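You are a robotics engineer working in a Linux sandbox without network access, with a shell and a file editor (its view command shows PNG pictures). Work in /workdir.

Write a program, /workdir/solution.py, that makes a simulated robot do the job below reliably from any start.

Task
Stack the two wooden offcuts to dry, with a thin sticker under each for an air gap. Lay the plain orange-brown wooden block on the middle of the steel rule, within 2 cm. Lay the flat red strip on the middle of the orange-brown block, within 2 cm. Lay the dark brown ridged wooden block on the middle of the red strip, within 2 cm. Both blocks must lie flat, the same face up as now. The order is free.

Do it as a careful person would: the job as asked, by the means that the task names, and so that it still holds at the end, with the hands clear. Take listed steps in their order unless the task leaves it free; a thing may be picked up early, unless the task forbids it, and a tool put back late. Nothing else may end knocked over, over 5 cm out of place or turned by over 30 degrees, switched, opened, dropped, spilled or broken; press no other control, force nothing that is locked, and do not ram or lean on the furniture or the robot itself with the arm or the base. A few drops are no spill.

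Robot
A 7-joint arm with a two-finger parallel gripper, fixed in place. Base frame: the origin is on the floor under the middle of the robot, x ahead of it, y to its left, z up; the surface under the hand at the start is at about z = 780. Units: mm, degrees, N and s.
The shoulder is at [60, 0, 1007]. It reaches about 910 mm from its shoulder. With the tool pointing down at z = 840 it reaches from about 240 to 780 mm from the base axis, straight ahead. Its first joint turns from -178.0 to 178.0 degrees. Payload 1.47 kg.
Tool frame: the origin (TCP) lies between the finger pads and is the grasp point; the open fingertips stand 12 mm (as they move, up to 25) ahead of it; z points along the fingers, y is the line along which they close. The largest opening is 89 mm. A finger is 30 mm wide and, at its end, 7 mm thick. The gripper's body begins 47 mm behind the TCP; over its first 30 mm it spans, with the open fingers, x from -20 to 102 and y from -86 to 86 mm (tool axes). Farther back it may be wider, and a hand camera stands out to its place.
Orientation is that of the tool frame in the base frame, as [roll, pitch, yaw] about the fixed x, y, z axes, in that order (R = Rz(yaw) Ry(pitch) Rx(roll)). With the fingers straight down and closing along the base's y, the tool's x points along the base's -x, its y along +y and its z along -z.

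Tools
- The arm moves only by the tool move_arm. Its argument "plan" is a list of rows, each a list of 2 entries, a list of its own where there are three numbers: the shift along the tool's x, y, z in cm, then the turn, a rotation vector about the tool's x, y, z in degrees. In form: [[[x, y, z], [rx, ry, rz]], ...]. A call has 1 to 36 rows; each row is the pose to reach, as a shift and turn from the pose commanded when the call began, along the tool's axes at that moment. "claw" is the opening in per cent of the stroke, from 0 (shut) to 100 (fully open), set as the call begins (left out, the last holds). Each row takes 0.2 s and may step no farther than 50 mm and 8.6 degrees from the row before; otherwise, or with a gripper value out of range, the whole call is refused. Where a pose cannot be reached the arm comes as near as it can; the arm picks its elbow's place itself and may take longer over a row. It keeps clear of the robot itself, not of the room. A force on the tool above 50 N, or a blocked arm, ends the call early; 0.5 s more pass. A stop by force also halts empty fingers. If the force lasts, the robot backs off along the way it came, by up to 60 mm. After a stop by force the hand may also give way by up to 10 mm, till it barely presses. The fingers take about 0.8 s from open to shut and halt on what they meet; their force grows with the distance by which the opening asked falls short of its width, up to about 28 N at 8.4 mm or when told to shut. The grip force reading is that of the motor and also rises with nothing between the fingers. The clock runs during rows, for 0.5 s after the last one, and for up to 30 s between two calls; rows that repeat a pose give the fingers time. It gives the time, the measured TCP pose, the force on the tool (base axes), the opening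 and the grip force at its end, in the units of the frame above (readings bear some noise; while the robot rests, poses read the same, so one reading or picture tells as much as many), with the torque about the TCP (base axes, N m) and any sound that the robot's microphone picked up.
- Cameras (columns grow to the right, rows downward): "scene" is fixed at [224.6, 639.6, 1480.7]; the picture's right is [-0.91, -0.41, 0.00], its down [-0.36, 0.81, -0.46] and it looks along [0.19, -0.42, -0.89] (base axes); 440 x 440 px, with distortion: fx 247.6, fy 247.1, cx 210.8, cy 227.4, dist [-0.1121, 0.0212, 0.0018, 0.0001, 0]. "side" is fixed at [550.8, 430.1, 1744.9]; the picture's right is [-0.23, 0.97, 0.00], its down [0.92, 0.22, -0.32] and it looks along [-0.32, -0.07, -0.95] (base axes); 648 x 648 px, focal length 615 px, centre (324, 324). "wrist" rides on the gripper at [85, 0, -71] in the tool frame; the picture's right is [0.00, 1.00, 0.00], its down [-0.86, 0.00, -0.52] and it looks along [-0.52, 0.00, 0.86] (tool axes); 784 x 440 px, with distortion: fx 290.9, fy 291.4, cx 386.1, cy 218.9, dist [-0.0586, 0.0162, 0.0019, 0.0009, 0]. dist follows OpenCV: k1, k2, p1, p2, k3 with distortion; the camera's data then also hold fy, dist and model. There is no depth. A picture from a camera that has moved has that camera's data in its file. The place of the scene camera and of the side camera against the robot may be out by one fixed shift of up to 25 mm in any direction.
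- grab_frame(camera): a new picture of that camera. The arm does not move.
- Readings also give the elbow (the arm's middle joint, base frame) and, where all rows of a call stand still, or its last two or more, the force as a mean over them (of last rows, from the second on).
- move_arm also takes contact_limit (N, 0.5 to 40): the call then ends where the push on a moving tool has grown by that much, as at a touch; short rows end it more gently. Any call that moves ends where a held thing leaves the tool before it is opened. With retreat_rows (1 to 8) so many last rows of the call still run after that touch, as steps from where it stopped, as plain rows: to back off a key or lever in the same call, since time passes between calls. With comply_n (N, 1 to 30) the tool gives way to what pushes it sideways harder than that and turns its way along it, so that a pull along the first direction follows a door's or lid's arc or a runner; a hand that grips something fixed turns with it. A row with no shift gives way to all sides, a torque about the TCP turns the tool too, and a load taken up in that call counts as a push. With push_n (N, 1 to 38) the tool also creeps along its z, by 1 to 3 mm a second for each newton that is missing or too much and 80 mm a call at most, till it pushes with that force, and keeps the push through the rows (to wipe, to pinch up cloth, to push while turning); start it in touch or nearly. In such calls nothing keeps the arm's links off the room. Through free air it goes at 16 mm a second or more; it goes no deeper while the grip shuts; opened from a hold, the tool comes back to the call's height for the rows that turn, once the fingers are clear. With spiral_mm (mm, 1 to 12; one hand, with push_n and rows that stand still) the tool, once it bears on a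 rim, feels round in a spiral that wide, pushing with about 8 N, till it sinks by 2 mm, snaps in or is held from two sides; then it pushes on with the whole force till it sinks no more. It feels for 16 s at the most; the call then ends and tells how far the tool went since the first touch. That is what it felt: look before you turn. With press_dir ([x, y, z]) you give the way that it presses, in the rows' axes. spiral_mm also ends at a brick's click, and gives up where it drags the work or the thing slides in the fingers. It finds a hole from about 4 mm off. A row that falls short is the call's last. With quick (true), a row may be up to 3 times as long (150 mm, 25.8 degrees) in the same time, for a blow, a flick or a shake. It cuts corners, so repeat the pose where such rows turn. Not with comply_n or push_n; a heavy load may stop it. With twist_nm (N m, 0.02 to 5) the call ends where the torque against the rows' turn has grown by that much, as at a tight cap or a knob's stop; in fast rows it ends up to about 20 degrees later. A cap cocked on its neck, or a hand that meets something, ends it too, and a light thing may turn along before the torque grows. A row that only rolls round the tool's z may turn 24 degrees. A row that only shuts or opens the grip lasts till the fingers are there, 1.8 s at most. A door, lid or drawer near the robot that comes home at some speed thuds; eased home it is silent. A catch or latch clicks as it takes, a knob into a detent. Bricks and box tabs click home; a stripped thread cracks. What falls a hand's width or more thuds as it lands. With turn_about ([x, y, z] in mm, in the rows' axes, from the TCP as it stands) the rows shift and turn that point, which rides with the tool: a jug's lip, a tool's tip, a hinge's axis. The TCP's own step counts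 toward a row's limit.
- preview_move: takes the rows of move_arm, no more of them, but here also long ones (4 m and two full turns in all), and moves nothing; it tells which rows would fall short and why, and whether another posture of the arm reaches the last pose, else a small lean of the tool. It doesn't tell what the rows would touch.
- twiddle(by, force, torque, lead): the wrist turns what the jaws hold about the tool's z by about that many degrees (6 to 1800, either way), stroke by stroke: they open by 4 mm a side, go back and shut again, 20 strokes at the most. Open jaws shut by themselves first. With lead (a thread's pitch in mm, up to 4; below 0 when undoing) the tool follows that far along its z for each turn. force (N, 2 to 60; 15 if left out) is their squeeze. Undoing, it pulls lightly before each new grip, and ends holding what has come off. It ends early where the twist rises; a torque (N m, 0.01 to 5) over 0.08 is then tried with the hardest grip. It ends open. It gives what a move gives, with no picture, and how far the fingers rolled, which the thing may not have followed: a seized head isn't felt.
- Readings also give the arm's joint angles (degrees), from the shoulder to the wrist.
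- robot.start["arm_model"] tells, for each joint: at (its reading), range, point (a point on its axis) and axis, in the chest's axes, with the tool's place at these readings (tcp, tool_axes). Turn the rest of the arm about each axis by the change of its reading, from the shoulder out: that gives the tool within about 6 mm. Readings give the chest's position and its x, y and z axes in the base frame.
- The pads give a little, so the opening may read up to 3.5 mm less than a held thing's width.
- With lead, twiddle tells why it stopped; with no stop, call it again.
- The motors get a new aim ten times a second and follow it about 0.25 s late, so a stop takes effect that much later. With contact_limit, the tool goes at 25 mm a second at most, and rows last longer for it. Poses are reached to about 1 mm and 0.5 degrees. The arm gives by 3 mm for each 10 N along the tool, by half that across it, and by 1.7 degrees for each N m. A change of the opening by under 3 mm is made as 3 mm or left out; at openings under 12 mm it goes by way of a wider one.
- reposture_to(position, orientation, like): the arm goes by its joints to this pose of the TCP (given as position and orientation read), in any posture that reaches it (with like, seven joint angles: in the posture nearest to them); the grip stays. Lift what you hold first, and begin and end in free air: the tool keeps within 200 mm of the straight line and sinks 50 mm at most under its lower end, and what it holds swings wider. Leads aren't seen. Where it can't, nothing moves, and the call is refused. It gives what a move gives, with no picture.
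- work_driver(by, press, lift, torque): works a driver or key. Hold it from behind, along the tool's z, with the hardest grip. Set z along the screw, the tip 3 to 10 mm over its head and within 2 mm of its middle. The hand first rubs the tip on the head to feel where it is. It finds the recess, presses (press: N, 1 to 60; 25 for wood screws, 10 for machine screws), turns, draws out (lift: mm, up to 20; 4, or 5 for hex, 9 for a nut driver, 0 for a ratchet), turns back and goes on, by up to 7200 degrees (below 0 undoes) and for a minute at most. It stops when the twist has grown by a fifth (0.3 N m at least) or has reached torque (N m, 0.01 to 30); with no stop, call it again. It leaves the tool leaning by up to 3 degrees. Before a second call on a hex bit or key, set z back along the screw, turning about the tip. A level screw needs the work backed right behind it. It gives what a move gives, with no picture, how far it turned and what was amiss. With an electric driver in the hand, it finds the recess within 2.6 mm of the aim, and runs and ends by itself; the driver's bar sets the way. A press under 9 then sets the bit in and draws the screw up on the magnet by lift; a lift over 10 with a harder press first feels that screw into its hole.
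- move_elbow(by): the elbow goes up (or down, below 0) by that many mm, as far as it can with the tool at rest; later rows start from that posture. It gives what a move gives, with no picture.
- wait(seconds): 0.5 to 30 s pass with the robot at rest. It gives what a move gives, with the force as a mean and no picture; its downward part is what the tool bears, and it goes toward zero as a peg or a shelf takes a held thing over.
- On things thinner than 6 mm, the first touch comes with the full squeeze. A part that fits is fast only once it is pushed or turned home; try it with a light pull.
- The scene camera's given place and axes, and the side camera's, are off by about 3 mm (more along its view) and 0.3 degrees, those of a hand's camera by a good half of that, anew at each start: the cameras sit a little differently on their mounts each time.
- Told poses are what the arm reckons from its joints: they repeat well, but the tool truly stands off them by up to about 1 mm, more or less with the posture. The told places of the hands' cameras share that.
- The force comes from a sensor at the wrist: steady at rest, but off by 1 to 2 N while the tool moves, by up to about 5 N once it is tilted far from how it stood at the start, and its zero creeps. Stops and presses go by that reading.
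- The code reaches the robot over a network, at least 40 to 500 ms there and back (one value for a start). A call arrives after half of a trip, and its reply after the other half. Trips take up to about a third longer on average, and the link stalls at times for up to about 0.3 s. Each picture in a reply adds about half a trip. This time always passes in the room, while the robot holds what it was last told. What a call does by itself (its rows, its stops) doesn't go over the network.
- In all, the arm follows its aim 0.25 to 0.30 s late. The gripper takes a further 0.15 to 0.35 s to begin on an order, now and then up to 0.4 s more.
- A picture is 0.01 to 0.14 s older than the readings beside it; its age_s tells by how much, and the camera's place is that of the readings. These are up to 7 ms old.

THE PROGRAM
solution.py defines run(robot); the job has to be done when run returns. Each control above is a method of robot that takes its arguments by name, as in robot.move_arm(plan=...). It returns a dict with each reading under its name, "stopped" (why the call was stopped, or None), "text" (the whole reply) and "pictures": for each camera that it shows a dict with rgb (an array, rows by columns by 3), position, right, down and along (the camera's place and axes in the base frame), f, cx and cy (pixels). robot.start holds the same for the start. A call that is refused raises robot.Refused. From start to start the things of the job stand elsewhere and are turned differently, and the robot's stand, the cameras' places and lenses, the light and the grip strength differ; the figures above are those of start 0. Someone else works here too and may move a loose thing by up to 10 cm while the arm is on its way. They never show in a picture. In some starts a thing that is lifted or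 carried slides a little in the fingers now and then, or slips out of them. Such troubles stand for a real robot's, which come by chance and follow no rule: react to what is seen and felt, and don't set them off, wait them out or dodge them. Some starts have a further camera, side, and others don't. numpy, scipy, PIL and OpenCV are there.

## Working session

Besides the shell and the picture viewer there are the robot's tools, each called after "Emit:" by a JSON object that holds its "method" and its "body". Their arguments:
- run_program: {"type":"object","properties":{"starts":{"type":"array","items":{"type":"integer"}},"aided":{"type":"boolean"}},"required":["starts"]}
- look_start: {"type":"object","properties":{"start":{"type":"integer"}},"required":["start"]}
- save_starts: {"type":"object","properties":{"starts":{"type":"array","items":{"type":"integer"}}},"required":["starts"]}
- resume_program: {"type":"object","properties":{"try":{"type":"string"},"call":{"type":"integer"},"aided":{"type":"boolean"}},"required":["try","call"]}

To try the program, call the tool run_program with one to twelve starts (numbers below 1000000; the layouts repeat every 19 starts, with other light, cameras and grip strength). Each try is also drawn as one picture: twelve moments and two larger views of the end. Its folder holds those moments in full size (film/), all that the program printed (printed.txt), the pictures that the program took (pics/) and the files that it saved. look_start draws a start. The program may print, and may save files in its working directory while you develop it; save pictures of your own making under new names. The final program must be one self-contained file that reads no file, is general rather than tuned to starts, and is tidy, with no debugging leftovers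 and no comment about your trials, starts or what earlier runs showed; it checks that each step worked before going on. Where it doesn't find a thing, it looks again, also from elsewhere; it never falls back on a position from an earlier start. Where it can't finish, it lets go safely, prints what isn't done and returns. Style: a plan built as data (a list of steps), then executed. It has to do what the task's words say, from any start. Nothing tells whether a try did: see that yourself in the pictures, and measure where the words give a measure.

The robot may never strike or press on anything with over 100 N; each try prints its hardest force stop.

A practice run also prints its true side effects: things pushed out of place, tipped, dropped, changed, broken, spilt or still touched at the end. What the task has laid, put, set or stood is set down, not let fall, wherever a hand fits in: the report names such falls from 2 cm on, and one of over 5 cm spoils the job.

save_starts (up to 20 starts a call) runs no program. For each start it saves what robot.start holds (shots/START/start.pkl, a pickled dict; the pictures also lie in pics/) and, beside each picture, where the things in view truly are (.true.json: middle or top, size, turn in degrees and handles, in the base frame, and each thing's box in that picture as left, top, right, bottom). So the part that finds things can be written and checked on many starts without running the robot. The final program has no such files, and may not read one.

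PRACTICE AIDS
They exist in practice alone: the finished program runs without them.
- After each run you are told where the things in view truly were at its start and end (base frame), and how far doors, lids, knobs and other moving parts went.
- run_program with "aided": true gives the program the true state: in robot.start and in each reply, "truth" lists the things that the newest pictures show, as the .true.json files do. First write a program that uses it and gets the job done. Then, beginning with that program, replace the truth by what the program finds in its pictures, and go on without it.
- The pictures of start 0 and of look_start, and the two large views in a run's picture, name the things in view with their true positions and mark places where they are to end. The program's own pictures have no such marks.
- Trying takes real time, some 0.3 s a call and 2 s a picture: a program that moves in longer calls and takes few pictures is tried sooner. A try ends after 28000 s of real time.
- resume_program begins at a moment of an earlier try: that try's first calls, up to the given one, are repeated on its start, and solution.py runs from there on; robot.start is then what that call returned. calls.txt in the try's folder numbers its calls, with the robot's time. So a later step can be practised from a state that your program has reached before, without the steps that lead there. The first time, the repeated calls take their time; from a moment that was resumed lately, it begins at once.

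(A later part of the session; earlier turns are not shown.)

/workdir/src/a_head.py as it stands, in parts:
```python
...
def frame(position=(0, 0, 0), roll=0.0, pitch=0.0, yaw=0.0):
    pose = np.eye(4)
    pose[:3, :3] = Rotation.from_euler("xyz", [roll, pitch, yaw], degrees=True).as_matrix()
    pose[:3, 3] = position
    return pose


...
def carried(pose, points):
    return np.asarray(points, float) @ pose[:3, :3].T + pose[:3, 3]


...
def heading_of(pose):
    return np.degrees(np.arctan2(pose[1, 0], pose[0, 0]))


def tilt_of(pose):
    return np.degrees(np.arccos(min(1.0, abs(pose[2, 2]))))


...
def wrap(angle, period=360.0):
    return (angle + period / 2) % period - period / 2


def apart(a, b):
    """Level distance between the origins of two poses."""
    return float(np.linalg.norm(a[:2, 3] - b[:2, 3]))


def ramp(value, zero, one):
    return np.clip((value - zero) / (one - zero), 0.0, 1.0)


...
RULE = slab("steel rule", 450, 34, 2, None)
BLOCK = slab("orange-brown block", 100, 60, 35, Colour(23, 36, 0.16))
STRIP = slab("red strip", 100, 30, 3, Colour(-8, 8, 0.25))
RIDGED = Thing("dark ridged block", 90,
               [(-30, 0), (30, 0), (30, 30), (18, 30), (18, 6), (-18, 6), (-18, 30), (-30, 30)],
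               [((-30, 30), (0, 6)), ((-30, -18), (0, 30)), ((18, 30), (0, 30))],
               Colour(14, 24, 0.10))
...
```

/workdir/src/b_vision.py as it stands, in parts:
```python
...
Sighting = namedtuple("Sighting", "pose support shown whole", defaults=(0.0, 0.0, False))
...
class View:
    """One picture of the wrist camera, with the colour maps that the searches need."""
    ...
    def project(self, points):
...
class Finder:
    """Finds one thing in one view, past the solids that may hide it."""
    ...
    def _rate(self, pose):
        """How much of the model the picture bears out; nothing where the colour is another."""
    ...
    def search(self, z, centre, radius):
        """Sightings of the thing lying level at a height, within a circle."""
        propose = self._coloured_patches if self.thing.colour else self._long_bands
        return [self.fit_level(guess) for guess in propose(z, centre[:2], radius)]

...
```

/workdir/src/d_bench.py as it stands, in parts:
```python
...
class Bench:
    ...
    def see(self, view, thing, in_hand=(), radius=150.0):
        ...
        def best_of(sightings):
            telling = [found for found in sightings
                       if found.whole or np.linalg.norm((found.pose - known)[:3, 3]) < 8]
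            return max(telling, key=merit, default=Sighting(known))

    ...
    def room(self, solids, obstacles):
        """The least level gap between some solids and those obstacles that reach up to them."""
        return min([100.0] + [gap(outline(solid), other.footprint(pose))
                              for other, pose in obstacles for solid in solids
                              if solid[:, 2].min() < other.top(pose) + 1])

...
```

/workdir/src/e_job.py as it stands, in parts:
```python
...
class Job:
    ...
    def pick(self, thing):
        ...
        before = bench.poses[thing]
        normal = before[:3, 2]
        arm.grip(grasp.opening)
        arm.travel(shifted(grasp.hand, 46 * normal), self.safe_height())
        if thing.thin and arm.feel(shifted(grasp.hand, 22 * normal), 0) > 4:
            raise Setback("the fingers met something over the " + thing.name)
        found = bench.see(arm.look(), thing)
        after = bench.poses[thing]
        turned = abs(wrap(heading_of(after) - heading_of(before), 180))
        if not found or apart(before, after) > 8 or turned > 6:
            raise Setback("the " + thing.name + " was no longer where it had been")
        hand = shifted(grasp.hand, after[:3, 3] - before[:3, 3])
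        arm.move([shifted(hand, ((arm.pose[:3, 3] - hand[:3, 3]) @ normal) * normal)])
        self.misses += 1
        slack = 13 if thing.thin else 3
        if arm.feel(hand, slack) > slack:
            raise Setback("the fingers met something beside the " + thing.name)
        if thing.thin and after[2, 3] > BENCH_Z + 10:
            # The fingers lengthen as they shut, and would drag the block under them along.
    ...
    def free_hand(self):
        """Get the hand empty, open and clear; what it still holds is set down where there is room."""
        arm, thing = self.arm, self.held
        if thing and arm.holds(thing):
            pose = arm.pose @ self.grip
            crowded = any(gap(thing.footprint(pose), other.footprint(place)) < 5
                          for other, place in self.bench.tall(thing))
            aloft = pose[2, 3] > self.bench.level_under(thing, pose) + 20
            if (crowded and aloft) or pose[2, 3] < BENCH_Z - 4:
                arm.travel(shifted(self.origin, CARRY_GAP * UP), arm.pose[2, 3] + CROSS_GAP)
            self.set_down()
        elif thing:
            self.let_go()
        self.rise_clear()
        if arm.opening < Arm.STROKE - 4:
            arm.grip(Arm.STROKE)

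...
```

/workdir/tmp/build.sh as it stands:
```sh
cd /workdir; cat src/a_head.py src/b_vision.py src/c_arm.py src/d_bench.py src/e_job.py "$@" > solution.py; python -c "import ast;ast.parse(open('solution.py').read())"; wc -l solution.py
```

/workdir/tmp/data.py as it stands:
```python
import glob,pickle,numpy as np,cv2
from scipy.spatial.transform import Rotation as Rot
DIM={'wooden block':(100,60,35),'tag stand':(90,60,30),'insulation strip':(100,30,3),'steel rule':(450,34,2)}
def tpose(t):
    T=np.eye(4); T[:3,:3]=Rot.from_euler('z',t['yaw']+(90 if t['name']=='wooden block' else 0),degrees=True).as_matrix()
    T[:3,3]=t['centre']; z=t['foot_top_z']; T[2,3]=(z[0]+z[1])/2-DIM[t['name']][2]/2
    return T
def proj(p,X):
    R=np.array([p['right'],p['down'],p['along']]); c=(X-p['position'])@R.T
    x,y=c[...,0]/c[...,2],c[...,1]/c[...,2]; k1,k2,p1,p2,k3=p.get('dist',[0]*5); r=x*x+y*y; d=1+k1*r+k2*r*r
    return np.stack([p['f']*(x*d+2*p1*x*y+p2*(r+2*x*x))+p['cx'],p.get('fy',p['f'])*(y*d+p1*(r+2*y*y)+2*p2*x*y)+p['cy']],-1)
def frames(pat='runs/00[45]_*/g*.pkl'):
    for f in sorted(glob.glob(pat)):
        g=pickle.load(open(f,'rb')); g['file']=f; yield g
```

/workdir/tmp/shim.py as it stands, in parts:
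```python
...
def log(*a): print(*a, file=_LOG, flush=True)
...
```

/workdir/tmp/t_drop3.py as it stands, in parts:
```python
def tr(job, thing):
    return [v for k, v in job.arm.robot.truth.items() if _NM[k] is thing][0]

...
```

```bash
cd /workdir && sed -n '74,160p' runs/013_start14/log.txt | cut -c1-170
```

```text
      truth insulation strip [684.0, 172.0, 808.0] 45.0 0
    63.6 move 2 {} [686.3, 173.9, 831.4] [-180, 0, 45] w 30.1 Fz 0.1  
   snap 11
   see_held [-3.8, 0.5, 29.2] h-0.0 t0.6 -> [-0.4, -0.2, 24.8] h-0.0 t0.0 (0.1s)
      truth insulation strip [647.0, 273.0, 810.0] 43.0 0
    65.8 move 6 {} [649.3, 275.7, 832.6] [-180, 0, 43] w 30.1 Fz 0.2  
   snap 12
   see_held [-3.9, 0.9, 28.6] h-0.0 t0.3 -> [-0.5, 0.2, 24.3] h-0.0 t0.3 (0.1s)
      truth insulation strip [430.0, 463.0, 809.0] 41.0 0
    70.0 move 16 {} [432.4, 465.2, 831.9] [-180, 0, 41] w 30.1 Fz -0.5  
   snap 13
   see_held [-4.1, 0.5, 29.0] h-0.0 t0.4 -> [-0.6, -0.3, 24.6] h-0.0 t0.2 (0.0s)
   see orange-brown block [312.3, 499.3, 782.0] h40.2 t0.0 sup 0.75 sh 0.44 False (0.0s)
      truth insulation strip [392.0, 483.0, 782.0] 53.0 1
    71.6 move 7 {} [372.9, 483.3, 853.5] [-180, 0, 40] w 0.0 Fz -0.1 stopped in row 4: the held thing left the tool; th 
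!! carry Setback('a move was stopped in row 4: the held thing left the tool')
let_go
    72.6 move 2 {} [372.8, 483.0, 861.9] [-180, 0, 41] w 0.0 Fz -0.1  
    74.5 move 1 {'claw': 100.0} [372.6, 483.0, 861.8] [-180, 0, 41] w 88.8 Fz -0.1  
locate red strip
    75.9 move 4 {} [372.4, 483.0, 863.1] [180, 0, 41] w 88.8 Fz -0.3  
   snap 14
   see red strip [393.6, 483.9, 780.0] h53.2 t0.0 sup 1.00 sh 1.00 True (0.3s)
pick red strip
   choose_grasp [417.6, 515.9, 798.7] h53.2 t0.0 open 46.0 room 8.0 (0.2s)
    78.0 move 1 {'claw': 51.7} [372.5, 483.0, 863.1] [180, 0, 41] w 46.1 Fz -0.3  
    79.6 move 5 {} [417.3, 516.0, 844.4] [-180, 0, 53] w 46.1 Fz -0.1  
    82.8 move 13 {'contact_limit': 3.0} [418.0, 516.1, 821.0] [180, 0, 53] w 46.1 Fz 0.1  
   snap 15
   see red strip [394.2, 484.5, 780.0] h53.2 t0.0 sup 1.00 sh 1.00 True (0.0s)
    84.2 move 2 {} [417.9, 516.2, 821.3] [180, 0, 53] w 46.1 Fz 0.3  
    87.3 move 13 {'contact_limit': 3.0} [418.3, 517.3, 803.3] [-180, 0, 53] w 46.1 Fz 0.3 stopped in row 13: the force on the tool changed b 
    88.7 move 1 {'claw': 0.0} [418.7, 517.3, 804.9] [-180, 0, 53] w 30.1 Fz 2.7  
   snap 16
   see_held [-43.6, 0.8, 27.6] h0.0 t0.4 -> [-43.6, 0.8, 27.6] h0.0 t0.4 (0.0s)
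carry red strip
   plan_route 44,52,49 12,26,49 -9,8,49 (0.1s)
      truth insulation strip [392.0, 482.0, 830.0] 53.0 1
    90.4 move 3 {} [418.1, 517.2, 852.1] [-180, 0, 53] w 30.1 Fz -0.6  
   snap 17
   see_held [-43.5, 0.7, 27.5] h-0.0 t0.8 -> [-40.8, -0.0, 24.9] h-0.0 t0.4 (0.1s)
   see orange-brown block [314.5, 497.1, 782.0] h45.3 t0.0 sup 0.91 sh 0.25 False (0.1s)
      truth insulation strip [310.0, 497.0, 832.0] 41.0 1
    92.6 move 6 {} [343.4, 525.1, 854.1] [180, 0, 41] w 30.1 Fz -0.3  
   snap 18
   see_held [-44.3, 0.5, 28.3] h-0.0 t0.9 -> [-41.6, -0.2, 25.6] h-0.0 t0.5 (0.0s)
   see orange-brown block [321.1, 493.2, 782.2] h59.5 t7.5 sup 0.62 sh 0.38 False (1.7s)
      truth insulation strip [315.0, 493.0, 832.0] 40.0 0
    95.7 move 3 {} [348.4, 521.2, 855.5] [-180, -1, 40] w 30.1 Fz 0.0  
   snap 19
   see_held [-44.5, 0.7, 28.3] h-0.0 t1.1 -> [-41.8, -0.1, 25.6] h-0.0 t0.7 (0.0s)
   see orange-brown block NONE (1.0s)
set_down
      truth insulation strip [315.0, 493.0, 819.0] 40.0 0
    99.9 move 11 {'contact_limit': 3.0} [348.5, 521.3, 841.6] [-180, -1, 40] w 30.1 Fz 0.6  
    100.9 move 17 {'contact_limit': 3.0} [348.5, 521.4, 841.5] [-180, -1, 40] w 30.1 Fz 1.0 stopped in row 2: the force on the tool changed by 
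    102.0 move 17 {'contact_limit': 3.0} [348.6, 521.5, 841.5] [-180, -1, 40] w 30.1 Fz 0.5 stopped in row 2: the force on the tool changed by 
let_go
    103.2 move 1 {'claw': 47.2} [348.6, 521.5, 841.5] [-180, -1, 40] w 41.9 Fz -0.2  
    104.4 move 3 {} [348.2, 521.0, 867.5] [-180, -1, 40] w 41.9 Fz -0.3  
    106.0 move 1 {'claw': 100.0} [348.1, 521.0, 867.3] [-180, -1, 40] w 88.8 Fz 0.0  
inspect red strip orange-brown block
    107.8 move 6 {} [325.7, 484.6, 971.8] [-180, 0, 40] w 88.8 Fz -0.1  
   snap 20
   see dark ridged block [521.9, 305.3, 780.0] h44.6 t0.0 sup 0.71 sh 1.00 True (0.1s)
   see red strip [318.5, 494.3, 822.3] h40.4 t0.0 sup 1.00 sh 1.00 True (0.4s)
   see orange-brown block [309.6, 500.6, 782.0] h41.0 t0.0 sup 1.00 sh 0.55 True (0.8s)
   see steel rule [325.1, 484.4, 780.0] h130.7 t0.0 sup 0.74 sh 0.84 True (0.1s)
locate red strip
    111.0 move 5 {} [318.3, 493.5, 905.4] [180, 0, 40] w 88.8 Fz 0.2  
   snap 21
   see red strip [317.9, 494.3, 817.0] h40.3 t0.0 sup 1.00 sh 1.00 True (0.4s)
pick red strip
   choose_grasp [317.9, 494.3, 835.7] h40.3 t0.0 open 46.0 room 100.0 (0.0s)
    113.1 move 1 {'claw': 51.7} [318.2, 493.5, 905.5] [180, 0, 40] w 46.1 Fz 0.2  
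    114.6 move 4 {} [318.2, 494.7, 881.8] [180, 0, 40] w 46.1 Fz -0.1  
    117.8 move 13 {'contact_limit': 3.0} [317.8, 494.4, 857.1] [-180, 0, 40] w 46.1 Fz 0.0  
   snap 22
   see red strip [318.3, 494.7, 817.0] h40.3 t0.0 sup 0.92 sh 1.00 True (0.0s)
    119.2 move 2 {} [317.8, 494.6, 857.3] [180, 0, 40] w 46.1 Fz -0.2  
    122.3 move 13 {'contact_limit': 3.0} [318.2, 494.8, 840.0] [180, 0, 40] w 46.1 Fz -0.2 stopped in row 13: the force on the tool changed b 
    123.3 move 2 {} [318.3, 494.7, 841.1] [180, 0, 40] w 46.1 Fz 0.1  
      truth wooden block [310.0, 498.0, 799.0] -49.0 0
      truth insulation strip [316.0, 493.0, 818.0] 41.0 0
    124.7 move 1 {'claw': 0.0} [318.3, 495.0, 841.4] [180, 0, 40] w 30.1 Fz 1.1  
   snap 23
   see_held [-4.9, 0.5, 30.1] h0.0 t0.1 -> [-4.9, 0.5, 30.1] h0.0 t0.1 (0.1s)
```

```bash
cd /workdir && python - <<'EOF'
def sub(f, a, b):
    s=open(f).read(); assert s.count(a)==1,(f,a,s.count(a)); open(f,'w').write(s.replace(a,b))
A,B,C,D,E='src/a_head.py','src/b_vision.py','src/c_arm.py','src/d_bench.py','src/e_job.py'
sub(A,'''def ramp(value''','''def agree(a, b):
    """Whether two poses of a thing are much the same; its two ends look alike."""
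    return (np.linalg.norm(a[:3, 3] - b[:3, 3]) < 8 and abs(tilt_of(a) - tilt_of(b)) < 6
            and abs(wrap(heading_of(a) - heading_of(b), 180)) < 4)


def ramp(value''')
sub(D,'''            telling = [found for found in sightings
                       if found.whole or np.linalg.norm((found.pose - known)[:3, 3]) < 8]
''','''            telling = [found for found in sightings if found.whole or agree(found.pose, known)]
''')
sub(E,'''        turned = abs(wrap(heading_of(after) - heading_of(before), 180))
        if not found or apart(before, after) > 8 or turned > 6:
''','''        if not found or not agree(before, after):
''')
sub(E,'''"""Get the hand empty, open and clear; what it still holds is set down where there is room."""''','''"""Get the hand empty, open and clear; what it holds is set down where there is room."""''')
EOF
sh tmp/build.sh; ls shots | wc -l; ls shots/3 shots/3/pics; cat shots/3/pics/000_wrist.true.json | head -c 900
```

```text
1123 solution.py
19
shots/3:
pics
start.pkl

shots/3/pics:
000_scene.json
000_scene.png
000_scene.true.json
000_side.json
000_side.png
000_side.true.json
000_wrist.json
000_wrist.png
000_wrist.true.json
{"time_s": 0.0, "things": [{"name": "wooden block", "centre": [323.0, 506.0, 797.0], "size": [60.0, 100.0, 35.0], "yaw": 45.0, "tilt": 0, "foot_top_z": [780.0, 815.0], "box": [433, 212, 512, 283]}, {"name": "steel rule", "centre": [346.0, 308.0, 781.0], "size": [450.0, 34.0, 2.0], "yaw": 145.0, "tilt": 0, "foot_top_z": [780.0, 782.0], "box": [282, 135, 443, 332]}, {"name": "insulation strip", "centre": [681.0, 307.0, 781.0], "size": [100.0, 30.0, 3.0], "yaw": 45.0, "tilt": 0, "foot_top_z": [780.0, 783.0], "box": [335, 361, 377, 385]}, {"name": "tag stand", "centre": [399.0, 423.0, 795.0], "size": [90.0, 60.0, 30.0],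 "yaw": 45.0, "tilt": 0, "foot_top_z": [780.0, 810.0], "box": [384, 255, 446, 312]}, {"name": "marker pen", "centre": [301.0, 601.0, 785.0], "size": [134.0, 11.0, 10.0], "yaw": 42.0, "tilt": 0, "foot_top_z": [780.0, 790.0], "box": [508, 203, 552, 261]}]}
```

Emit:
{"method": "save_starts", "body": {"starts": [100,101,102,103,104,105,106,107,108,109,110,111,112,113,114,115,116,117,118,119]}}

```text
shots/100: start.pkl, pics/000_scene.true.json, pics/000_wrist.true.json, pics/000_side.true.json
shots/101: start.pkl, pics/000_scene.true.json, pics/000_wrist.true.json, pics/000_side.true.json
shots/102: start.pkl, pics/000_scene.true.json, pics/000_wrist.true.json, pics/000_side.true.json
shots/103: start.pkl, pics/000_scene.true.json, pics/000_wrist.true.json, pics/000_side.true.json
shots/104: start.pkl, pics/000_scene.true.json, pics/000_wrist.true.json, pics/000_side.true.json
shots/105: start.pkl, pics/000_scene.true.json, pics/000_wrist.true.json, pics/000_side.true.json
shots/106: start.pkl, pics/000_scene.true.json, pics/000_wrist.true.json, pics/000_side.true.json
shots/107: start.pkl, pics/000_scene.true.json, pics/000_wrist.true.json, pics/000_side.true.json
shots/108: start.pkl, pics/000_scene.true.json, pics/000_wrist.true.json, pics/000_side.true.json
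shots/109: start.pkl, pics/000_scene.true.json, pics/000_wrist.true.json, pics/000_side.true.json
shots/110: start.pkl, pics/000_scene.true.json, pics/000_wrist.true.json, pics/000_side.true.json
shots/111: start.pkl, pics/000_scene.true.json, pics/000_wrist.true.json, pics/000_side.true.json
shots/112: start.pkl, pics/000_scene.true.json, pics/000_wrist.true.json, pics/000_side.true.json
shots/113: start.pkl, pics/000_scene.true.json, pics/000_wrist.true.json, pics/000_side.true.json
shots/114: start.pkl, pics/000_scene.true.json, pics/000_wrist.true.json, pics/000_side.true.json
shots/115: start.pkl, pics/000_scene.true.json, pics/000_wrist.true.json, pics/000_side.true.json
shots/116: start.pkl, pics/000_scene.true.json, pics/000_wrist.true.json, pics/000_side.true.json
shots/117: start.pkl, pics/000_scene.true.json, pics/000_wrist.true.json, pics/000_side.true.json
shots/118: start.pkl, pics/000_scene.true.json, pics/000_wrist.true.json, pics/000_side.true.json
shots/119: start.pkl, pics/000_scene.true.json, pics/000_wrist.true.json, pics/000_side.true.json
```

Emit:
{"method": "save_starts", "body": {"starts": [120,121,122,123,124,125,126,127,128,129,130,131,132,133,134,135,136,137,138,139]}}

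```text
shots/120: start.pkl, pics/000_scene.true.json, pics/000_wrist.true.json, pics/000_side.true.json
shots/121: start.pkl, pics/000_scene.true.json, pics/000_wrist.true.json, pics/000_side.true.json
shots/122: start.pkl, pics/000_scene.true.json, pics/000_wrist.true.json, pics/000_side.true.json
shots/123: start.pkl, pics/000_scene.true.json, pics/000_wrist.true.json, pics/000_side.true.json
shots/124: start.pkl, pics/000_scene.true.json, pics/000_wrist.true.json, pics/000_side.true.json
shots/125: start.pkl, pics/000_scene.true.json, pics/000_wrist.true.json, pics/000_side.true.json
shots/126: start.pkl, pics/000_scene.true.json, pics/000_wrist.true.json, pics/000_side.true.json
shots/127: start.pkl, pics/000_scene.true.json, pics/000_wrist.true.json, pics/000_side.true.json
shots/128: start.pkl, pics/000_scene.true.json, pics/000_wrist.true.json, pics/000_side.true.json
shots/129: start.pkl, pics/000_scene.true.json, pics/000_wrist.true.json, pics/000_side.true.json
shots/130: start.pkl, pics/000_scene.true.json, pics/000_wrist.true.json, pics/000_side.true.json
shots/131: start.pkl, pics/000_scene.true.json, pics/000_wrist.true.json, pics/000_side.true.json
shots/132: start.pkl, pics/000_scene.true.json, pics/000_wrist.true.json, pics/000_side.true.json
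shots/133: start.pkl, pics/000_scene.true.json, pics/000_wrist.true.json, pics/000_side.true.json
shots/134: start.pkl, pics/000_scene.true.json, pics/000_wrist.true.json, pics/000_side.true.json
shots/135: start.pkl, pics/000_scene.true.json, pics/000_wrist.true.json, pics/000_side.true.json
shots/136: start.pkl, pics/000_scene.true.json, pics/000_wrist.true.json, pics/000_side.true.json
shots/137: start.pkl, pics/000_scene.true.json, pics/000_wrist.true.json, pics/000_side.true.json
shots/138: start.pkl, pics/000_scene.true.json, pics/000_wrist.true.json, pics/000_side.true.json
shots/139: start.pkl, pics/000_scene.true.json, pics/000_wrist.true.json, pics/000_side.true.json
```

Emit:
{"method": "save_starts", "body": {"starts": [140,141,142,143,144,145,146,147,148,149,150,151,152,153,154,155,156,157,158,159]}}

```text
shots/140: start.pkl, pics/000_scene.true.json, pics/000_wrist.true.json, pics/000_side.true.json
shots/141: start.pkl, pics/000_scene.true.json, pics/000_wrist.true.json, pics/000_side.true.json
shots/142: start.pkl, pics/000_scene.true.json, pics/000_wrist.true.json, pics/000_side.true.json
shots/143: start.pkl, pics/000_scene.true.json, pics/000_wrist.true.json, pics/000_side.true.json
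shots/144: start.pkl, pics/000_scene.true.json, pics/000_wrist.true.json, pics/000_side.true.json
shots/145: start.pkl, pics/000_scene.true.json, pics/000_wrist.true.json, pics/000_side.true.json
shots/146: start.pkl, pics/000_scene.true.json, pics/000_wrist.true.json, pics/000_side.true.json
shots/147: start.pkl, pics/000_scene.true.json, pics/000_wrist.true.json, pics/000_side.true.json
shots/148: start.pkl, pics/000_scene.true.json, pics/000_wrist.true.json, pics/000_side.true.json
shots/149: start.pkl, pics/000_scene.true.json, pics/000_wrist.true.json, pics/000_side.true.json
shots/150: start.pkl, pics/000_scene.true.json, pics/000_wrist.true.json, pics/000_side.true.json
shots/151: start.pkl, pics/000_scene.true.json, pics/000_wrist.true.json, pics/000_side.true.json
shots/152: start.pkl, pics/000_scene.true.json, pics/000_wrist.true.json, pics/000_side.true.json
shots/153: start.pkl, pics/000_scene.true.json, pics/000_wrist.true.json, pics/000_side.true.json
shots/154: start.pkl, pics/000_scene.true.json, pics/000_wrist.true.json, pics/000_side.true.json
shots/155: start.pkl, pics/000_scene.true.json, pics/000_wrist.true.json, pics/000_side.true.json
shots/156: start.pkl, pics/000_scene.true.json, pics/000_wrist.true.json, pics/000_side.true.json
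shots/157: start.pkl, pics/000_scene.true.json, pics/000_wrist.true.json, pics/000_side.true.json
shots/158: start.pkl, pics/000_scene.true.json, pics/000_wrist.true.json, pics/000_side.true.json
shots/159: start.pkl, pics/000_scene.true.json, pics/000_wrist.true.json, pics/000_side.true.json
```

```bash
cd /workdir && cat > tmp/ev3.py <<'EOF'
"""hue and detection of the things in the start pictures"""
import sys,json,collections; sys.path.insert(0,'tmp')
from data import *
exec(''.join(open('src/'+f).read() for f in ('a_head.py','b_vision.py')))
NM={'wooden block':BLOCK,'tag stand':RIDGED,'insulation strip':STRIP,'steel rule':RULE}
S=collections.defaultdict(list)
for d in sorted(glob.glob('shots/*'),key=lambda x:int(x[6:])):
    if not int(sys.argv[1])<=int(d[6:])<int(sys.argv[2]): continue
    s=pickle.load(open(d+'/start.pkl','rb')); T=json.load(open(d+'/pics/000_wrist.true.json'))['things']
    v=View(s['pictures']['wrist'],frame(s['position'],*s['orientation']),s['width']); out=[]
    for t in T:
        if t['name'] not in NM: continue
        th=NM[t['name']]; P=tpose(t); f=Finder(v,th); tr=f._rate(P)
        if tr.shown<.9: continue
        px=np.int32(v.project(carried(P,th.inner_points))); px=px[(px[:,0]>=0)&(px[:,0]<784)&(px[:,1]>=0)&(px[:,1]<440)]
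        h=np.median(v.hue[px[:,1],px[:,0]]); sa=np.median(v.saturation[px[:,1],px[:,0]])
        r=max(f.search(780,P[:3,3]+[30,30,0],200),key=merit,default=Sighting(np.eye(4)))
        e=np.linalg.norm((r.pose-P)[:3,3])
        S[th.name].append([h,sa,r.support,e])
        if r.support<.65 or e>9: print(d,th.name,'hue %.1f sat %.2f sup %.2f err %.1f dist %.0f'%(h,sa,r.support,e,np.linalg.norm(P[:3,3]-v.eye)),'mean',s['pictures']['wrist']['rgb'].mean().round())
np.set_printoptions(precision=2,suppress=True)
for k,x in S.items(): x=np.array(x); print(k,len(x),'hue',np.sort(x[:,0])[[0,1,2,-3,-2,-1]],'sat',np.sort(x[:,1])[[0,1,2,-1]])
EOF
python tmp/ev3.py 0 125 > tmp/e0.txt & python tmp/ev3.py 125 200 > tmp/e1.txt; wait; cat tmp/e0.txt tmp/e1.txt
```

```text
shots/114 red strip hue 8.8 sat 0.47 sup 0.46 err 4.2 dist 766 mean 83.0
dark ridged block 42 hue [16.17 16.26 18.34 23.06 23.31 23.78] sat [0.21 0.24 0.26 0.46]
red strip 22 hue [1.04 1.59 1.62 3.23 3.28 8.77] sat [0.47 0.49 0.53 0.68]
orange-brown block 9 hue [26.13 26.79 26.95 28.36 28.81 29.51] sat [0.44 0.48 0.48 0.58]
steel rule 17 hue [ 33.99  35.47  35.79  89.45 100.56 116.17] sat [0.02 0.02 0.02 0.11]
shots/130 red strip hue 2.9 sat 0.54 sup 1.00 err 13.2 dist 809 mean 80.0
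shots/130 dark ridged block hue 23.4 sat 0.46 sup 0.93 err 10.6 dist 637 mean 80.0
red strip 27 hue [0.99 1.6  1.71 3.02 3.35 3.39] sat [0.49 0.51 0.54 0.67]
dark ridged block 33 hue [17.4  17.58 18.28 23.44 23.45 23.45] sat [0.25 0.29 0.3  0.46]
orange-brown block 9 hue [27.69 27.83 28.33 29.57 29.75 29.93] sat [0.47 0.47 0.48 0.56]
steel rule 10 hue [37.97 42.74 48.54 83.7  84.91 90.04] sat [0.02 0.02 0.03 0.04]
```

```bash
cd /workdir && python - <<'EOF'
import glob,re,numpy as np
for d in sorted(glob.glob('runs/00[78]_*')+glob.glob('runs/01[01]_*')):
    T={}; cur=None; ev=[]; w=88; pos=None
    L=open(d+'/log.txt').read().split('\n')
    for i,l in enumerate(L):
        if re.match('(locate|pick|carry|set_down|let_go|inspect|survey|slide_free)',l): cur=l
        m=re.search(r'truth (.*?) (\[.*?\]) (\S+) (\S+)',l)
        if m:
            p=np.array(eval(m[2]))
            if m[1] in T and np.linalg.norm(p-T[m[1]])>8 and not cur.startswith(('carry','set_down','let_go','slide')): ev.append('%s %dmm@%s'%(m[1][:6],np.linalg.norm(p-T[m[1]]),cur[:14]))
            T[m[1]]=p
    slips=[l for l in L if l.startswith('!! carry') or l.startswith('!! set_down')]
    print(d[5:],ev,len(slips))
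EOF
```

```text
007_start0 [] 1
007_start4 [] 0
008_start1 [] 0
008_start11 ['insula 99mm@pick red strip'] 1
008_start15 [] 0
008_start3 [] 1
008_start4 [] 5
008_start9 ['wooden 72mm@pick orange-br'] 1
010_start14 [] 0
010_start16 [] 0
010_start17 ['wooden 82mm@pick orange-br'] 0
010_start18 [] 0
010_start6 [] 1
010_start8 ['wooden 88mm@pick orange-br'] 1
011_start10 ['wooden 57mm@pick orange-br'] 1
011_start12 [] 0
011_start13 [] 1
011_start2 [] 0
011_start5 [] 0
011_start7 [] 1
```

```bash
cd /workdir && sh tmp/build.sh && grep -c "truth\|pickle" solution.py; python -m pyflakes solution.py 2>&1 | head
```

```text
1123 solution.py
0
python3.13: No module named pyflakes
```

Emit:
{"method": "run_program", "body": {"starts": [1000,1001,1002,1003,1004,1005,1006,1007,1008,1009,1010,1011]}}

```text
start 1000: the program ran to its end; ended at 191 s after 117 calls; force stops 0; side effects: none; picture: runs/017_start1000/film.png
truly, at the start (base frame, mm): wooden block middle [79.0, 558.0, 797.0], turned 45.0 degrees; steel rule middle [288.0, 448.0, 781.0], turned -49.0 degrees; insulation strip middle [557.0, 124.0, 781.0], turned 45.0 degrees; tag stand middle [511.0, 365.0, 795.0], turned 45.0 degrees; marker pen middle [266.0, 637.0, 785.0], turned 42.0 degrees
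truly, at the end (base frame, mm): wooden block middle [291.0, 447.0, 799.0], turned -49.0 degrees; steel rule middle [288.0, 448.0, 781.0], turned -49.0 degrees; insulation strip middle [294.0, 447.0, 818.0], turned 41.0 degrees; tag stand middle [296.0, 447.0, 834.0], turned 131.0 degrees; marker pen middle [266.0, 637.0, 785.0], turned 42.0 degrees; charger lead middle [501.0, 649.0, 785.0]; black cable cutting middle [659.0, 538.0, 788.0], turned 38.0 degrees; black cable cutting middle [666.0, 515.0, 788.0], turned 38.0 degrees; black cable cutting middle [673.0, 491.0, 788.0], turned 38.0 degrees; bent wire middle [621.0, 690.0, 795.0], turned 45.0 degrees; black cable cutting middle [680.0, 469.0, 788.0], turned 38.0 degrees; hand micrometer middle [80.0, 780.0, 788.0], turned 33.0 degrees
truly, parts that move: hand micrometer thimble turns from 0 (shut) to 360 (open) degrees: -0 at the start, -0 to -0 on the way, -0 at the end
Trying again: a move was stopped in row 5: the held thing left the tool.
Trying again: a move was stopped in row 3: the held thing left the tool.
The stack is built.

start 1001: the program ran to its end; ended at 176 s after 112 calls; force stops 0; side effects: none; picture: runs/017_start1001/film.png
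truly, at the start (base frame, mm): wooden block middle [137.0, 676.0, 797.0], turned 45.0 degrees; steel rule middle [342.0, 310.0, 781.0], turned -42.0 degrees; insulation strip middle [607.0, 177.0, 781.0], turned 45.0 degrees; tag stand middle [520.0, 375.0, 795.0], turned 45.0 degrees; marker pen middle [266.0, 637.0, 785.0], turned 42.0 degrees; hand micrometer middle [80.0, 780.0, 788.0], turned 33.0 degrees
truly, at the end (base frame, mm): wooden block middle [340.0, 311.0, 799.0], turned -43.0 degrees; steel rule middle [342.0, 310.0, 781.0], turned -42.0 degrees; insulation strip middle [340.0, 314.0, 818.0], turned 47.0 degrees; tag stand middle [339.0, 315.0, 834.0], turned -43.0 degrees; marker pen middle [266.0, 637.0, 785.0], turned 42.0 degrees; black cable cutting middle [680.0, 469.0, 788.0], turned 38.0 degrees; charger lead middle [500.0, 649.0, 785.0]; black cable cutting middle [673.0, 492.0, 788.0], turned 38.0 degrees; black cable cutting middle [665.0, 515.0, 788.0], turned 38.0 degrees; black cable cutting middle [659.0, 538.0, 788.0], turned 38.0 degrees
truly, parts that move: hand micrometer thimble turns from 0 (shut) to 360 (open) degrees: -0 at the start, -0 to -0 on the way, -0 at the end; water bath thermostat dial turns from 0 (shut) to 180 (open) degrees: -0 at the start, -0 to -0 on the way, -0 at the end; water bath power switch turns from 0 (shut) to 50 (open) degrees: -0 at the start, -0 to -0 on the way, -0 at the end; stationery cupboard left door turns from 0 (shut) to 105 (open) degrees: 0 at the start, 0 to 0 on the way, 0 at the end
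Trying again: the orange-brown block slipped out.
Trying again: a move was stopped in row 1: the held thing left the tool.
Trying again: a move was stopped in row 3: the held thing left the tool.
Trying again: a move was stopped in row 6: the held thing left the tool.
The stack is built.

start 1002: the program ran to its end; ended at 321 s after 179 calls; force stops 0; side effects: none; picture: runs/017_start1002/film.png
truly, at the start (base frame, mm): wooden block middle [44.0, 666.0, 797.0], turned 45.0 degrees; steel rule middle [323.0, 484.0, 781.0], turned -49.0 degrees; insulation strip middle [684.0, 173.0, 781.0], turned 45.0 degrees; tag stand middle [522.0, 303.0, 795.0], turned 45.0 degrees
truly, at the end (base frame, mm): wooden block middle [323.0, 484.0, 799.0], turned -49.0 degrees; steel rule middle [323.0, 484.0, 781.0], turned -49.0 degrees; insulation strip middle [323.0, 484.0, 818.0], turned 40.0 degrees; tag stand middle [323.0, 488.0, 834.0], turned -50.0 degrees; marker pen middle [301.0, 672.0, 785.0], turned 42.0 degrees; charger lead middle [536.0, 685.0, 785.0]; black cable cutting middle [694.0, 574.0, 788.0], turned 38.0 degrees; black cable cutting middle [701.0, 550.0, 788.0], turned 38.0 degrees; black cable cutting middle [708.0, 527.0, 788.0], turned 38.0 degrees; bent wire middle [656.0, 726.0, 795.0], turned 45.0 degrees; hand micrometer middle [116.0, 815.0, 788.0], turned 33.0 degrees; black cable cutting middle [715.0, 504.0, 788.0], turned 38.0 degrees
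truly, parts that move: hand micrometer thimble turns from 0 (shut) to 360 (open) degrees: -0 at the start, -0 to -0 on the way, -0 at the end; water bath thermostat dial turns from 0 (shut) to 180 (open) degrees: -0 at the start, -0 to -0 on the way, -0 at the end; register cupboard left door turns from 0 (shut) to 105 (open) degrees: 0 at the start, 0 to 0 on the way, 0 at the end; register cupboard right door turns from 0 (shut) to 105 (open) degrees: 0 at the start, 0 to 0 on the way, 0 at the end; stationery cupboard left door turns from 0 (shut) to 105 (open) degrees: 0 at the start, 0 to 0 on the way, 0 at the end
The stack is built.

start 1003: the program ran to its end; ended at 147 s after 94 calls; force stops 0; side effects: none; picture: runs/017_start1003/film.png
truly, at the start (base frame, mm): wooden block middle [144.0, 638.0, 797.0], turned 45.0 degrees; steel rule middle [253.0, 420.0, 781.0], turned -48.0 degrees; insulation strip middle [421.0, 230.0, 781.0], turned 45.0 degrees; tag stand middle [371.0, 413.0, 795.0], turned 45.0 degrees; marker pen middle [266.0, 637.0, 785.0], turned 42.0 degrees
truly, at the end (base frame, mm): wooden block middle [252.0, 422.0, 799.0], turned -49.0 degrees; steel rule middle [253.0, 420.0, 781.0], turned -48.0 degrees; insulation strip middle [252.0, 424.0, 818.0], turned 42.0 degrees; tag stand middle [251.0, 427.0, 834.0], turned -48.0 degrees; marker pen middle [266.0, 637.0, 785.0], turned 42.0 degrees; charger lead middle [501.0, 649.0, 785.0]; hand micrometer middle [80.0, 780.0, 788.0], turned 33.0 degrees
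truly, parts that move: register cupboard right door turns from 0 (shut) to 105 (open) degrees: 0 at the start, 0 to 0 on the way, 0 at the end; stationery cupboard left door turns from 0 (shut) to 105 (open) degrees: 0 at the start, 0 to 0 on the way, 0 at the end; hand micrometer thimble turns from 0 (shut) to 360 (open) degrees: -0 at the start, -0 to -0 on the way, -0 at the end; water bath thermostat dial turns from 0 (shut) to 180 (open) degrees: -0 at the start, -0 to -0 on the way, -0 at the end; water bath power switch turns from 0 (shut) to 50 (open) degrees: -0 at the start, -0 to -0 on the way, -0 at the end
The stack is built.

start 1004: the program ran to its end; ended at 145 s after 81 calls; force stops 0; side effects: none; picture: runs/017_start1004/film.png
truly, at the start (base frame, mm): wooden block middle [132.0, 745.0, 797.0], turned 45.0 degrees; steel rule middle [252.0, 484.0, 781.0], turned -49.0 degrees; insulation strip middle [656.0, 182.0, 781.0], turned 45.0 degrees; tag stand middle [491.0, 368.0, 795.0], turned 45.0 degrees
truly, at the end (base frame, mm): wooden block middle [253.0, 483.0, 799.0], turned -49.0 degrees; steel rule middle [252.0, 484.0, 781.0], turned -49.0 degrees; insulation strip middle [254.0, 484.0, 818.0], turned 41.0 degrees; tag stand middle [253.0, 486.0, 834.0], turned 131.0 degrees; marker pen middle [231.0, 672.0, 785.0], turned 42.0 degrees; charger lead middle [465.0, 685.0, 785.0]; black cable cutting middle [623.0, 574.0, 788.0], turned 38.0 degrees; black cable cutting middle [630.0, 550.0, 788.0], turned 38.0 degrees; black cable cutting middle [637.0, 527.0, 788.0], turned 38.0 degrees; bent wire middle [585.0, 725.0, 795.0], turned 45.0 degrees; hand micrometer middle [45.0, 815.0, 788.0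], turned 33.0 degrees; black cable cutting middle [645.0, 504.0, 788.0], turned 38.0 degrees
truly, parts that move: hand micrometer thimble turns from 0 (shut) to 360 (open) degrees: -0 at the start, -0 to -0 on the way, -0 at the end; register cupboard right door turns from 0 (shut) to 105 (open) degrees: 0 at the start, 0 to 0 on the way, 0 at the end; stationery cupboard left door turns from 0 (shut) to 105 (open) degrees: 0 at the start, 0 to 0 on the way, 0 at the end
Trying again: the dark ridged block was no longer where it had been.
The stack is built.

start 1005: the program ran to its end; ended at 135 s after 73 calls; force stops 0; side effects: none; picture: runs/017_start1005/film.png
truly, at the start (base frame, mm): wooden block middle [-2.0, 719.0, 797.0], turned 45.0 degrees; steel rule middle [288.0, 519.0, 781.0], turned -49.0 degrees; insulation strip middle [530.0, 185.0, 781.0], turned 45.0 degrees; tag stand middle [513.0, 416.0, 795.0], turned 45.0 degrees; marker pen middle [266.0, 707.0, 785.0], turned 42.0 degrees
truly, at the end (base frame, mm): wooden block middle [287.0, 517.0, 799.0], turned -50.0 degrees; steel rule middle [288.0, 519.0, 781.0], turned -49.0 degrees; insulation strip middle [288.0, 517.0, 818.0], turned 40.0 degrees; tag stand middle [289.0, 516.0, 834.0], turned 130.0 degrees; marker pen middle [266.0, 707.0, 785.0], turned 42.0 degrees; charger lead middle [500.0, 720.0, 785.0]; black cable cutting middle [659.0, 609.0, 788.0], turned 38.0 degrees; black cable cutting middle [665.0, 586.0, 788.0], turned 38.0 degrees; black cable cutting middle [673.0, 562.0, 788.0], turned 38.0 degrees; bent wire middle [620.0, 761.0, 795.0], turned 45.0 degrees; hand micrometer middle [80.0, 851.0, 788.0], turned 33.0 degrees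; black cable cutting middle [680.0, 539.0, 788.0], turned 38.0 degrees
truly, parts that move: hand micrometer thimble turns from 0 (shut) to 360 (open) degrees: -0 at the start, -0 to -0 on the way, -0 at the end; water bath thermostat dial turns from 0 (shut) to 180 (open) degrees: -0 at the start, -0 to -0 on the way, -0 at the end; water bath power switch turns from 0 (shut) to 50 (open) degrees: -0 at the start, -0 to -0 on the way, -0 at the end
The stack is built.

start 1006: the program ran to its end; ended at 149 s after 72 calls; force stops 0; side effects: none; picture: runs/017_start1006/film.png
truly, at the start (base frame, mm): wooden block middle [64.0, 581.0, 797.0], turned 45.0 degrees; steel rule middle [261.0, 487.0, 781.0], turned 135.0 degrees; insulation strip middle [688.0, 190.0, 781.0], turned 45.0 degrees; tag stand middle [564.0, 338.0, 795.0], turned 45.0 degrees; marker pen middle [301.0, 601.0, 785.0], turned 42.0 degrees; charger lead middle [536.0, 614.0, 785.0]
truly, at the end (base frame, mm): wooden block middle [260.0, 488.0, 799.0], turned -45.0 degrees; steel rule middle [261.0, 487.0, 781.0], turned 135.0 degrees; insulation strip middle [260.0, 489.0, 818.0], turned 45.0 degrees; tag stand middle [259.0, 490.0, 834.0], turned 135.0 degrees; marker pen middle [301.0, 601.0, 785.0], turned 42.0 degrees; hand micrometer middle [116.0, 745.0, 788.0], turned 33.0 degrees; charger lead middle [536.0, 614.0, 785.0]; hand micrometer thimble middle [153.0, 795.0, 789.0], turned to -0.0 degrees (shut 0.0, open 360.0); bent wire middle [656.0, 655.0, 795.0], turned 45.0 degrees
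truly, parts that move: hand micrometer thimble turns from 0 (shut) to 360 (open) degrees: -0 at the start, -0 to -0 on the way, -0 at the end; register cupboard key turns from 0 (shut) to 90 (open) degrees: -0 at the start, -0 to -0 on the way, -0 at the end; water bath thermostat dial turns from 0 (shut) to 180 (open) degrees: -0 at the start, -0 to -0 on the way, -0 at the end; register cupboard right door turns from 0 (shut) to 105 (open) degrees: 0 at the start, 0 to 0 on the way, 0 at the end; stationery cupboard left door turns from 0 (shut) to 105 (open) degrees: 0 at the start, 0 to 0 on the way, 0 at the end
The stack is built.

start 1007: the program ran to its end; ended at 168 s after 103 calls; force stops 0; side effects: none; picture: runs/017_start1007/film.png
truly, at the start (base frame, mm): wooden block middle [91.0, 605.0, 797.0], turned 45.0 degrees; steel rule middle [323.0, 413.0, 781.0], turned -49.0 degrees; insulation strip middle [636.0, 247.0, 781.0], turned 45.0 degrees; tag stand middle [558.0, 281.0, 795.0], turned 45.0 degrees; marker pen middle [301.0, 601.0, 785.0], turned 42.0 degrees
truly, at the end (base frame, mm): wooden block middle [323.0, 415.0, 799.0], turned -50.0 degrees; steel rule middle [323.0, 413.0, 781.0], turned -49.0 degrees; insulation strip middle [323.0, 418.0, 818.0], turned 40.0 degrees; tag stand middle [322.0, 420.0, 834.0], turned 130.0 degrees; marker pen middle [301.0, 601.0, 785.0], turned 42.0 degrees; charger lead middle [536.0, 614.0, 785.0]; black cable cutting middle [694.0, 503.0, 788.0], turned 38.0 degrees; black cable cutting middle [701.0, 479.0, 788.0], turned 38.0 degrees; black cable cutting middle [708.0, 456.0, 788.0], turned 38.0 degrees; hand micrometer middle [116.0, 745.0, 788.0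], turned 33.0 degrees; bent wire middle [656.0, 655.0, 795.0], turned 45.0 degrees; black cable cutting middle [716.0, 433.0, 788.0], turned 38.0 degrees
truly, parts that move: hand micrometer thimble turns from 0 (shut) to 360 (open) degrees: -0 at the start, -0 to -0 on the way, -0 at the end
Trying again: the red strip was no longer where it had been.
Trying again: a move was stopped in row 10: the held thing left the tool.
Trying again: there was no room for the fingers beside the red strip.
The stack is built.

start 1008: the program ran to its end; ended at 198 s after 100 calls; force stops 0; side effects: none; picture: runs/017_start1008/film.png
truly, at the start (base frame, mm): wooden block middle [-1.0, 625.0, 797.0], turned 45.0 degrees; steel rule middle [217.0, 448.0, 781.0], turned -49.0 degrees; insulation strip middle [602.0, 115.0, 781.0], turned 45.0 degrees; tag stand middle [420.0, 267.0, 795.0], turned 45.0 degrees; marker pen middle [195.0, 637.0, 785.0], turned 42.0 degrees
truly, at the end (base frame, mm): wooden block middle [216.0, 451.0, 799.0], turned -49.0 degrees; steel rule middle [217.0, 448.0, 781.0], turned -49.0 degrees; insulation strip middle [214.0, 453.0, 818.0], turned 41.0 degrees; tag stand middle [213.0, 454.0, 834.0], turned 130.0 degrees; marker pen middle [195.0, 637.0, 785.0], turned 42.0 degrees; charger lead middle [430.0, 649.0, 785.0]; black cable cutting middle [588.0, 538.0, 788.0], turned 38.0 degrees; black cable cutting middle [595.0, 515.0, 788.0], turned 38.0 degrees; hand micrometer middle [10.0, 780.0, 788.0], turned 33.0 degrees; black cable cutting middle [602.0, 491.0, 788.0], turned 38.0 degrees; bent wire middle [550.0, 690.0, 795.0], turned 45.0 degrees; black cable cutting middle [609.0, 469.0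, 788.0], turned 38.0 degrees
truly, parts that move: hand micrometer thimble turns from 0 (shut) to 360 (open) degrees: -0 at the start, -0 to -0 on the way, -0 at the end
Trying again: a move was stopped in row 19: the held thing left the tool.
Trying again: the red strip was no longer where it had been.
The stack is built.

start 1009: the program ran to its end; ended at 141 s after 81 calls; force stops 0; side effects: none; picture: runs/017_start1009/film.png
truly, at the start (base frame, mm): wooden block middle [20.0, 697.0, 797.0], turned 45.0 degrees; steel rule middle [252.0, 484.0, 781.0], turned -49.0 degrees; insulation strip middle [618.0, 290.0, 781.0], turned 45.0 degrees; tag stand middle [481.0, 392.0, 795.0], turned 45.0 degrees; marker pen middle [231.0, 672.0, 785.0], turned 42.0 degrees; charger lead middle [465.0, 685.0, 785.0]; hand micrometer middle [45.0, 815.0, 788.0], turned 33.0 degrees
truly, at the end (base frame, mm): wooden block middle [251.0, 485.0, 799.0], turned -50.0 degrees; steel rule middle [252.0, 484.0, 781.0], turned -49.0 degrees; insulation strip middle [252.0, 486.0, 818.0], turned 41.0 degrees; tag stand middle [252.0, 486.0, 834.0], turned 131.0 degrees; marker pen middle [231.0, 672.0, 785.0], turned 42.0 degrees; charger lead middle [465.0, 685.0, 785.0]; black cable cutting middle [623.0, 574.0, 788.0], turned 38.0 degrees; black cable cutting middle [630.0, 550.0, 788.0], turned 38.0 degrees; black cable cutting middle [637.0, 527.0, 788.0], turned 38.0 degrees; hand micrometer middle [45.0, 815.0, 788.0], turned 33.0 degrees; bent wire middle [585.0, 725.0, 795.0], turned 45.0 degrees; black cable cutting middle [645.0, 504.0, 788.0], turned 38.0 degrees
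truly, parts that move: hand micrometer thimble turns from 0 (shut) to 360 (open) degrees: -0 at the start, -0 to -0 on the way, -0 at the end
Trying again: the orange-brown block was no longer where it had been.
The stack is built.

start 1010: the program ran to its end; ended at 162 s after 83 calls; force stops 0; side effects: none; picture: runs/017_start1010/film.png
truly, at the start (base frame, mm): wooden block middle [323.0, 506.0, 797.0], turned 45.0 degrees; steel rule middle [346.0, 308.0, 781.0], turned 145.0 degrees; insulation strip middle [681.0, 307.0, 781.0], turned 45.0 degrees; tag stand middle [399.0, 423.0, 795.0], turned 45.0 degrees
truly, at the end (base frame, mm): wooden block middle [347.0, 308.0, 799.0], turned -36.0 degrees; steel rule middle [346.0, 308.0, 781.0], turned 145.0 degrees; insulation strip middle [349.0, 308.0, 818.0], turned 54.0 degrees; tag stand middle [347.0, 310.0, 834.0], turned 144.0 degrees; marker pen middle [301.0, 601.0, 785.0], turned 42.0 degrees; charger lead middle [536.0, 614.0, 785.0]; black cable cutting middle [716.0, 433.0, 788.0], turned 38.0 degrees; black cable cutting middle [708.0, 456.0, 788.0], turned 38.0 degrees; black cable cutting middle [701.0, 479.0, 788.0], turned 38.0 degrees; black cable cutting middle [694.0, 503.0, 788.0], turned 38.0 degrees
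truly, parts that move: hand micrometer thimble turns from 0 (shut) to 360 (open) degrees: -0 at the start, -0 to -0 on the way, -0 at the end; register cupboard right door turns from 0 (shut) to 105 (open) degrees: 0 at the start, 0 to 0 on the way, 0 at the end
Trying again: the dark ridged block was no longer where it had been.
The stack is built.

start 1011: the program ran to its end; ended at 217 s after 105 calls; force stops 0; side effects: none; picture: runs/017_start1011/film.png
truly, at the start (base frame, mm): wooden block middle [93.0, 564.0, 797.0], turned 45.0 degrees; steel rule middle [448.0, 288.0, 781.0], turned -49.0 degrees; insulation strip middle [662.0, 335.0, 781.0], turned 45.0 degrees; tag stand middle [532.0, 336.0, 795.0], turned 45.0 degrees; marker pen middle [266.0, 637.0, 785.0], turned 42.0 degrees
truly, at the end (base frame, mm): wooden block middle [447.0, 288.0, 799.0], turned -50.0 degrees; steel rule middle [448.0, 288.0, 781.0], turned -49.0 degrees; insulation strip middle [448.0, 287.0, 818.0], turned 41.0 degrees; tag stand middle [444.0, 287.0, 834.0], turned 131.0 degrees; black cable cutting middle [680.0, 469.0, 788.0], turned 38.0 degrees; black cable cutting middle [673.0, 491.0, 788.0], turned 38.0 degrees; black cable cutting middle [666.0, 515.0, 788.0], turned 38.0 degrees; black cable cutting middle [659.0, 538.0, 788.0], turned 38.0 degrees; charger lead middle [501.0, 649.0, 785.0]; marker pen middle [266.0, 637.0, 785.0], turned 42.0 degrees
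truly, parts that move: stationery cupboard left door turns from 0 (shut) to 105 (open) degrees: 0 at the start, 0 to 0 on the way, 0 at the end; register cupboard right door turns from 0 (shut) to 105 (open) degrees: 0 at the start, 0 to 0 on the way, 0 at the end; hand micrometer thimble turns from 0 (shut) to 360 (open) degrees: -0 at the start, -0 to -0 on the way, -0 at the end; register cupboard key turns from 0 (shut) to 90 (open) degrees: -0 at the start, -0 to -0 on the way, -0 at the end
Trying again: the fingers met something beside the dark ridged block.
The stack is built.
```

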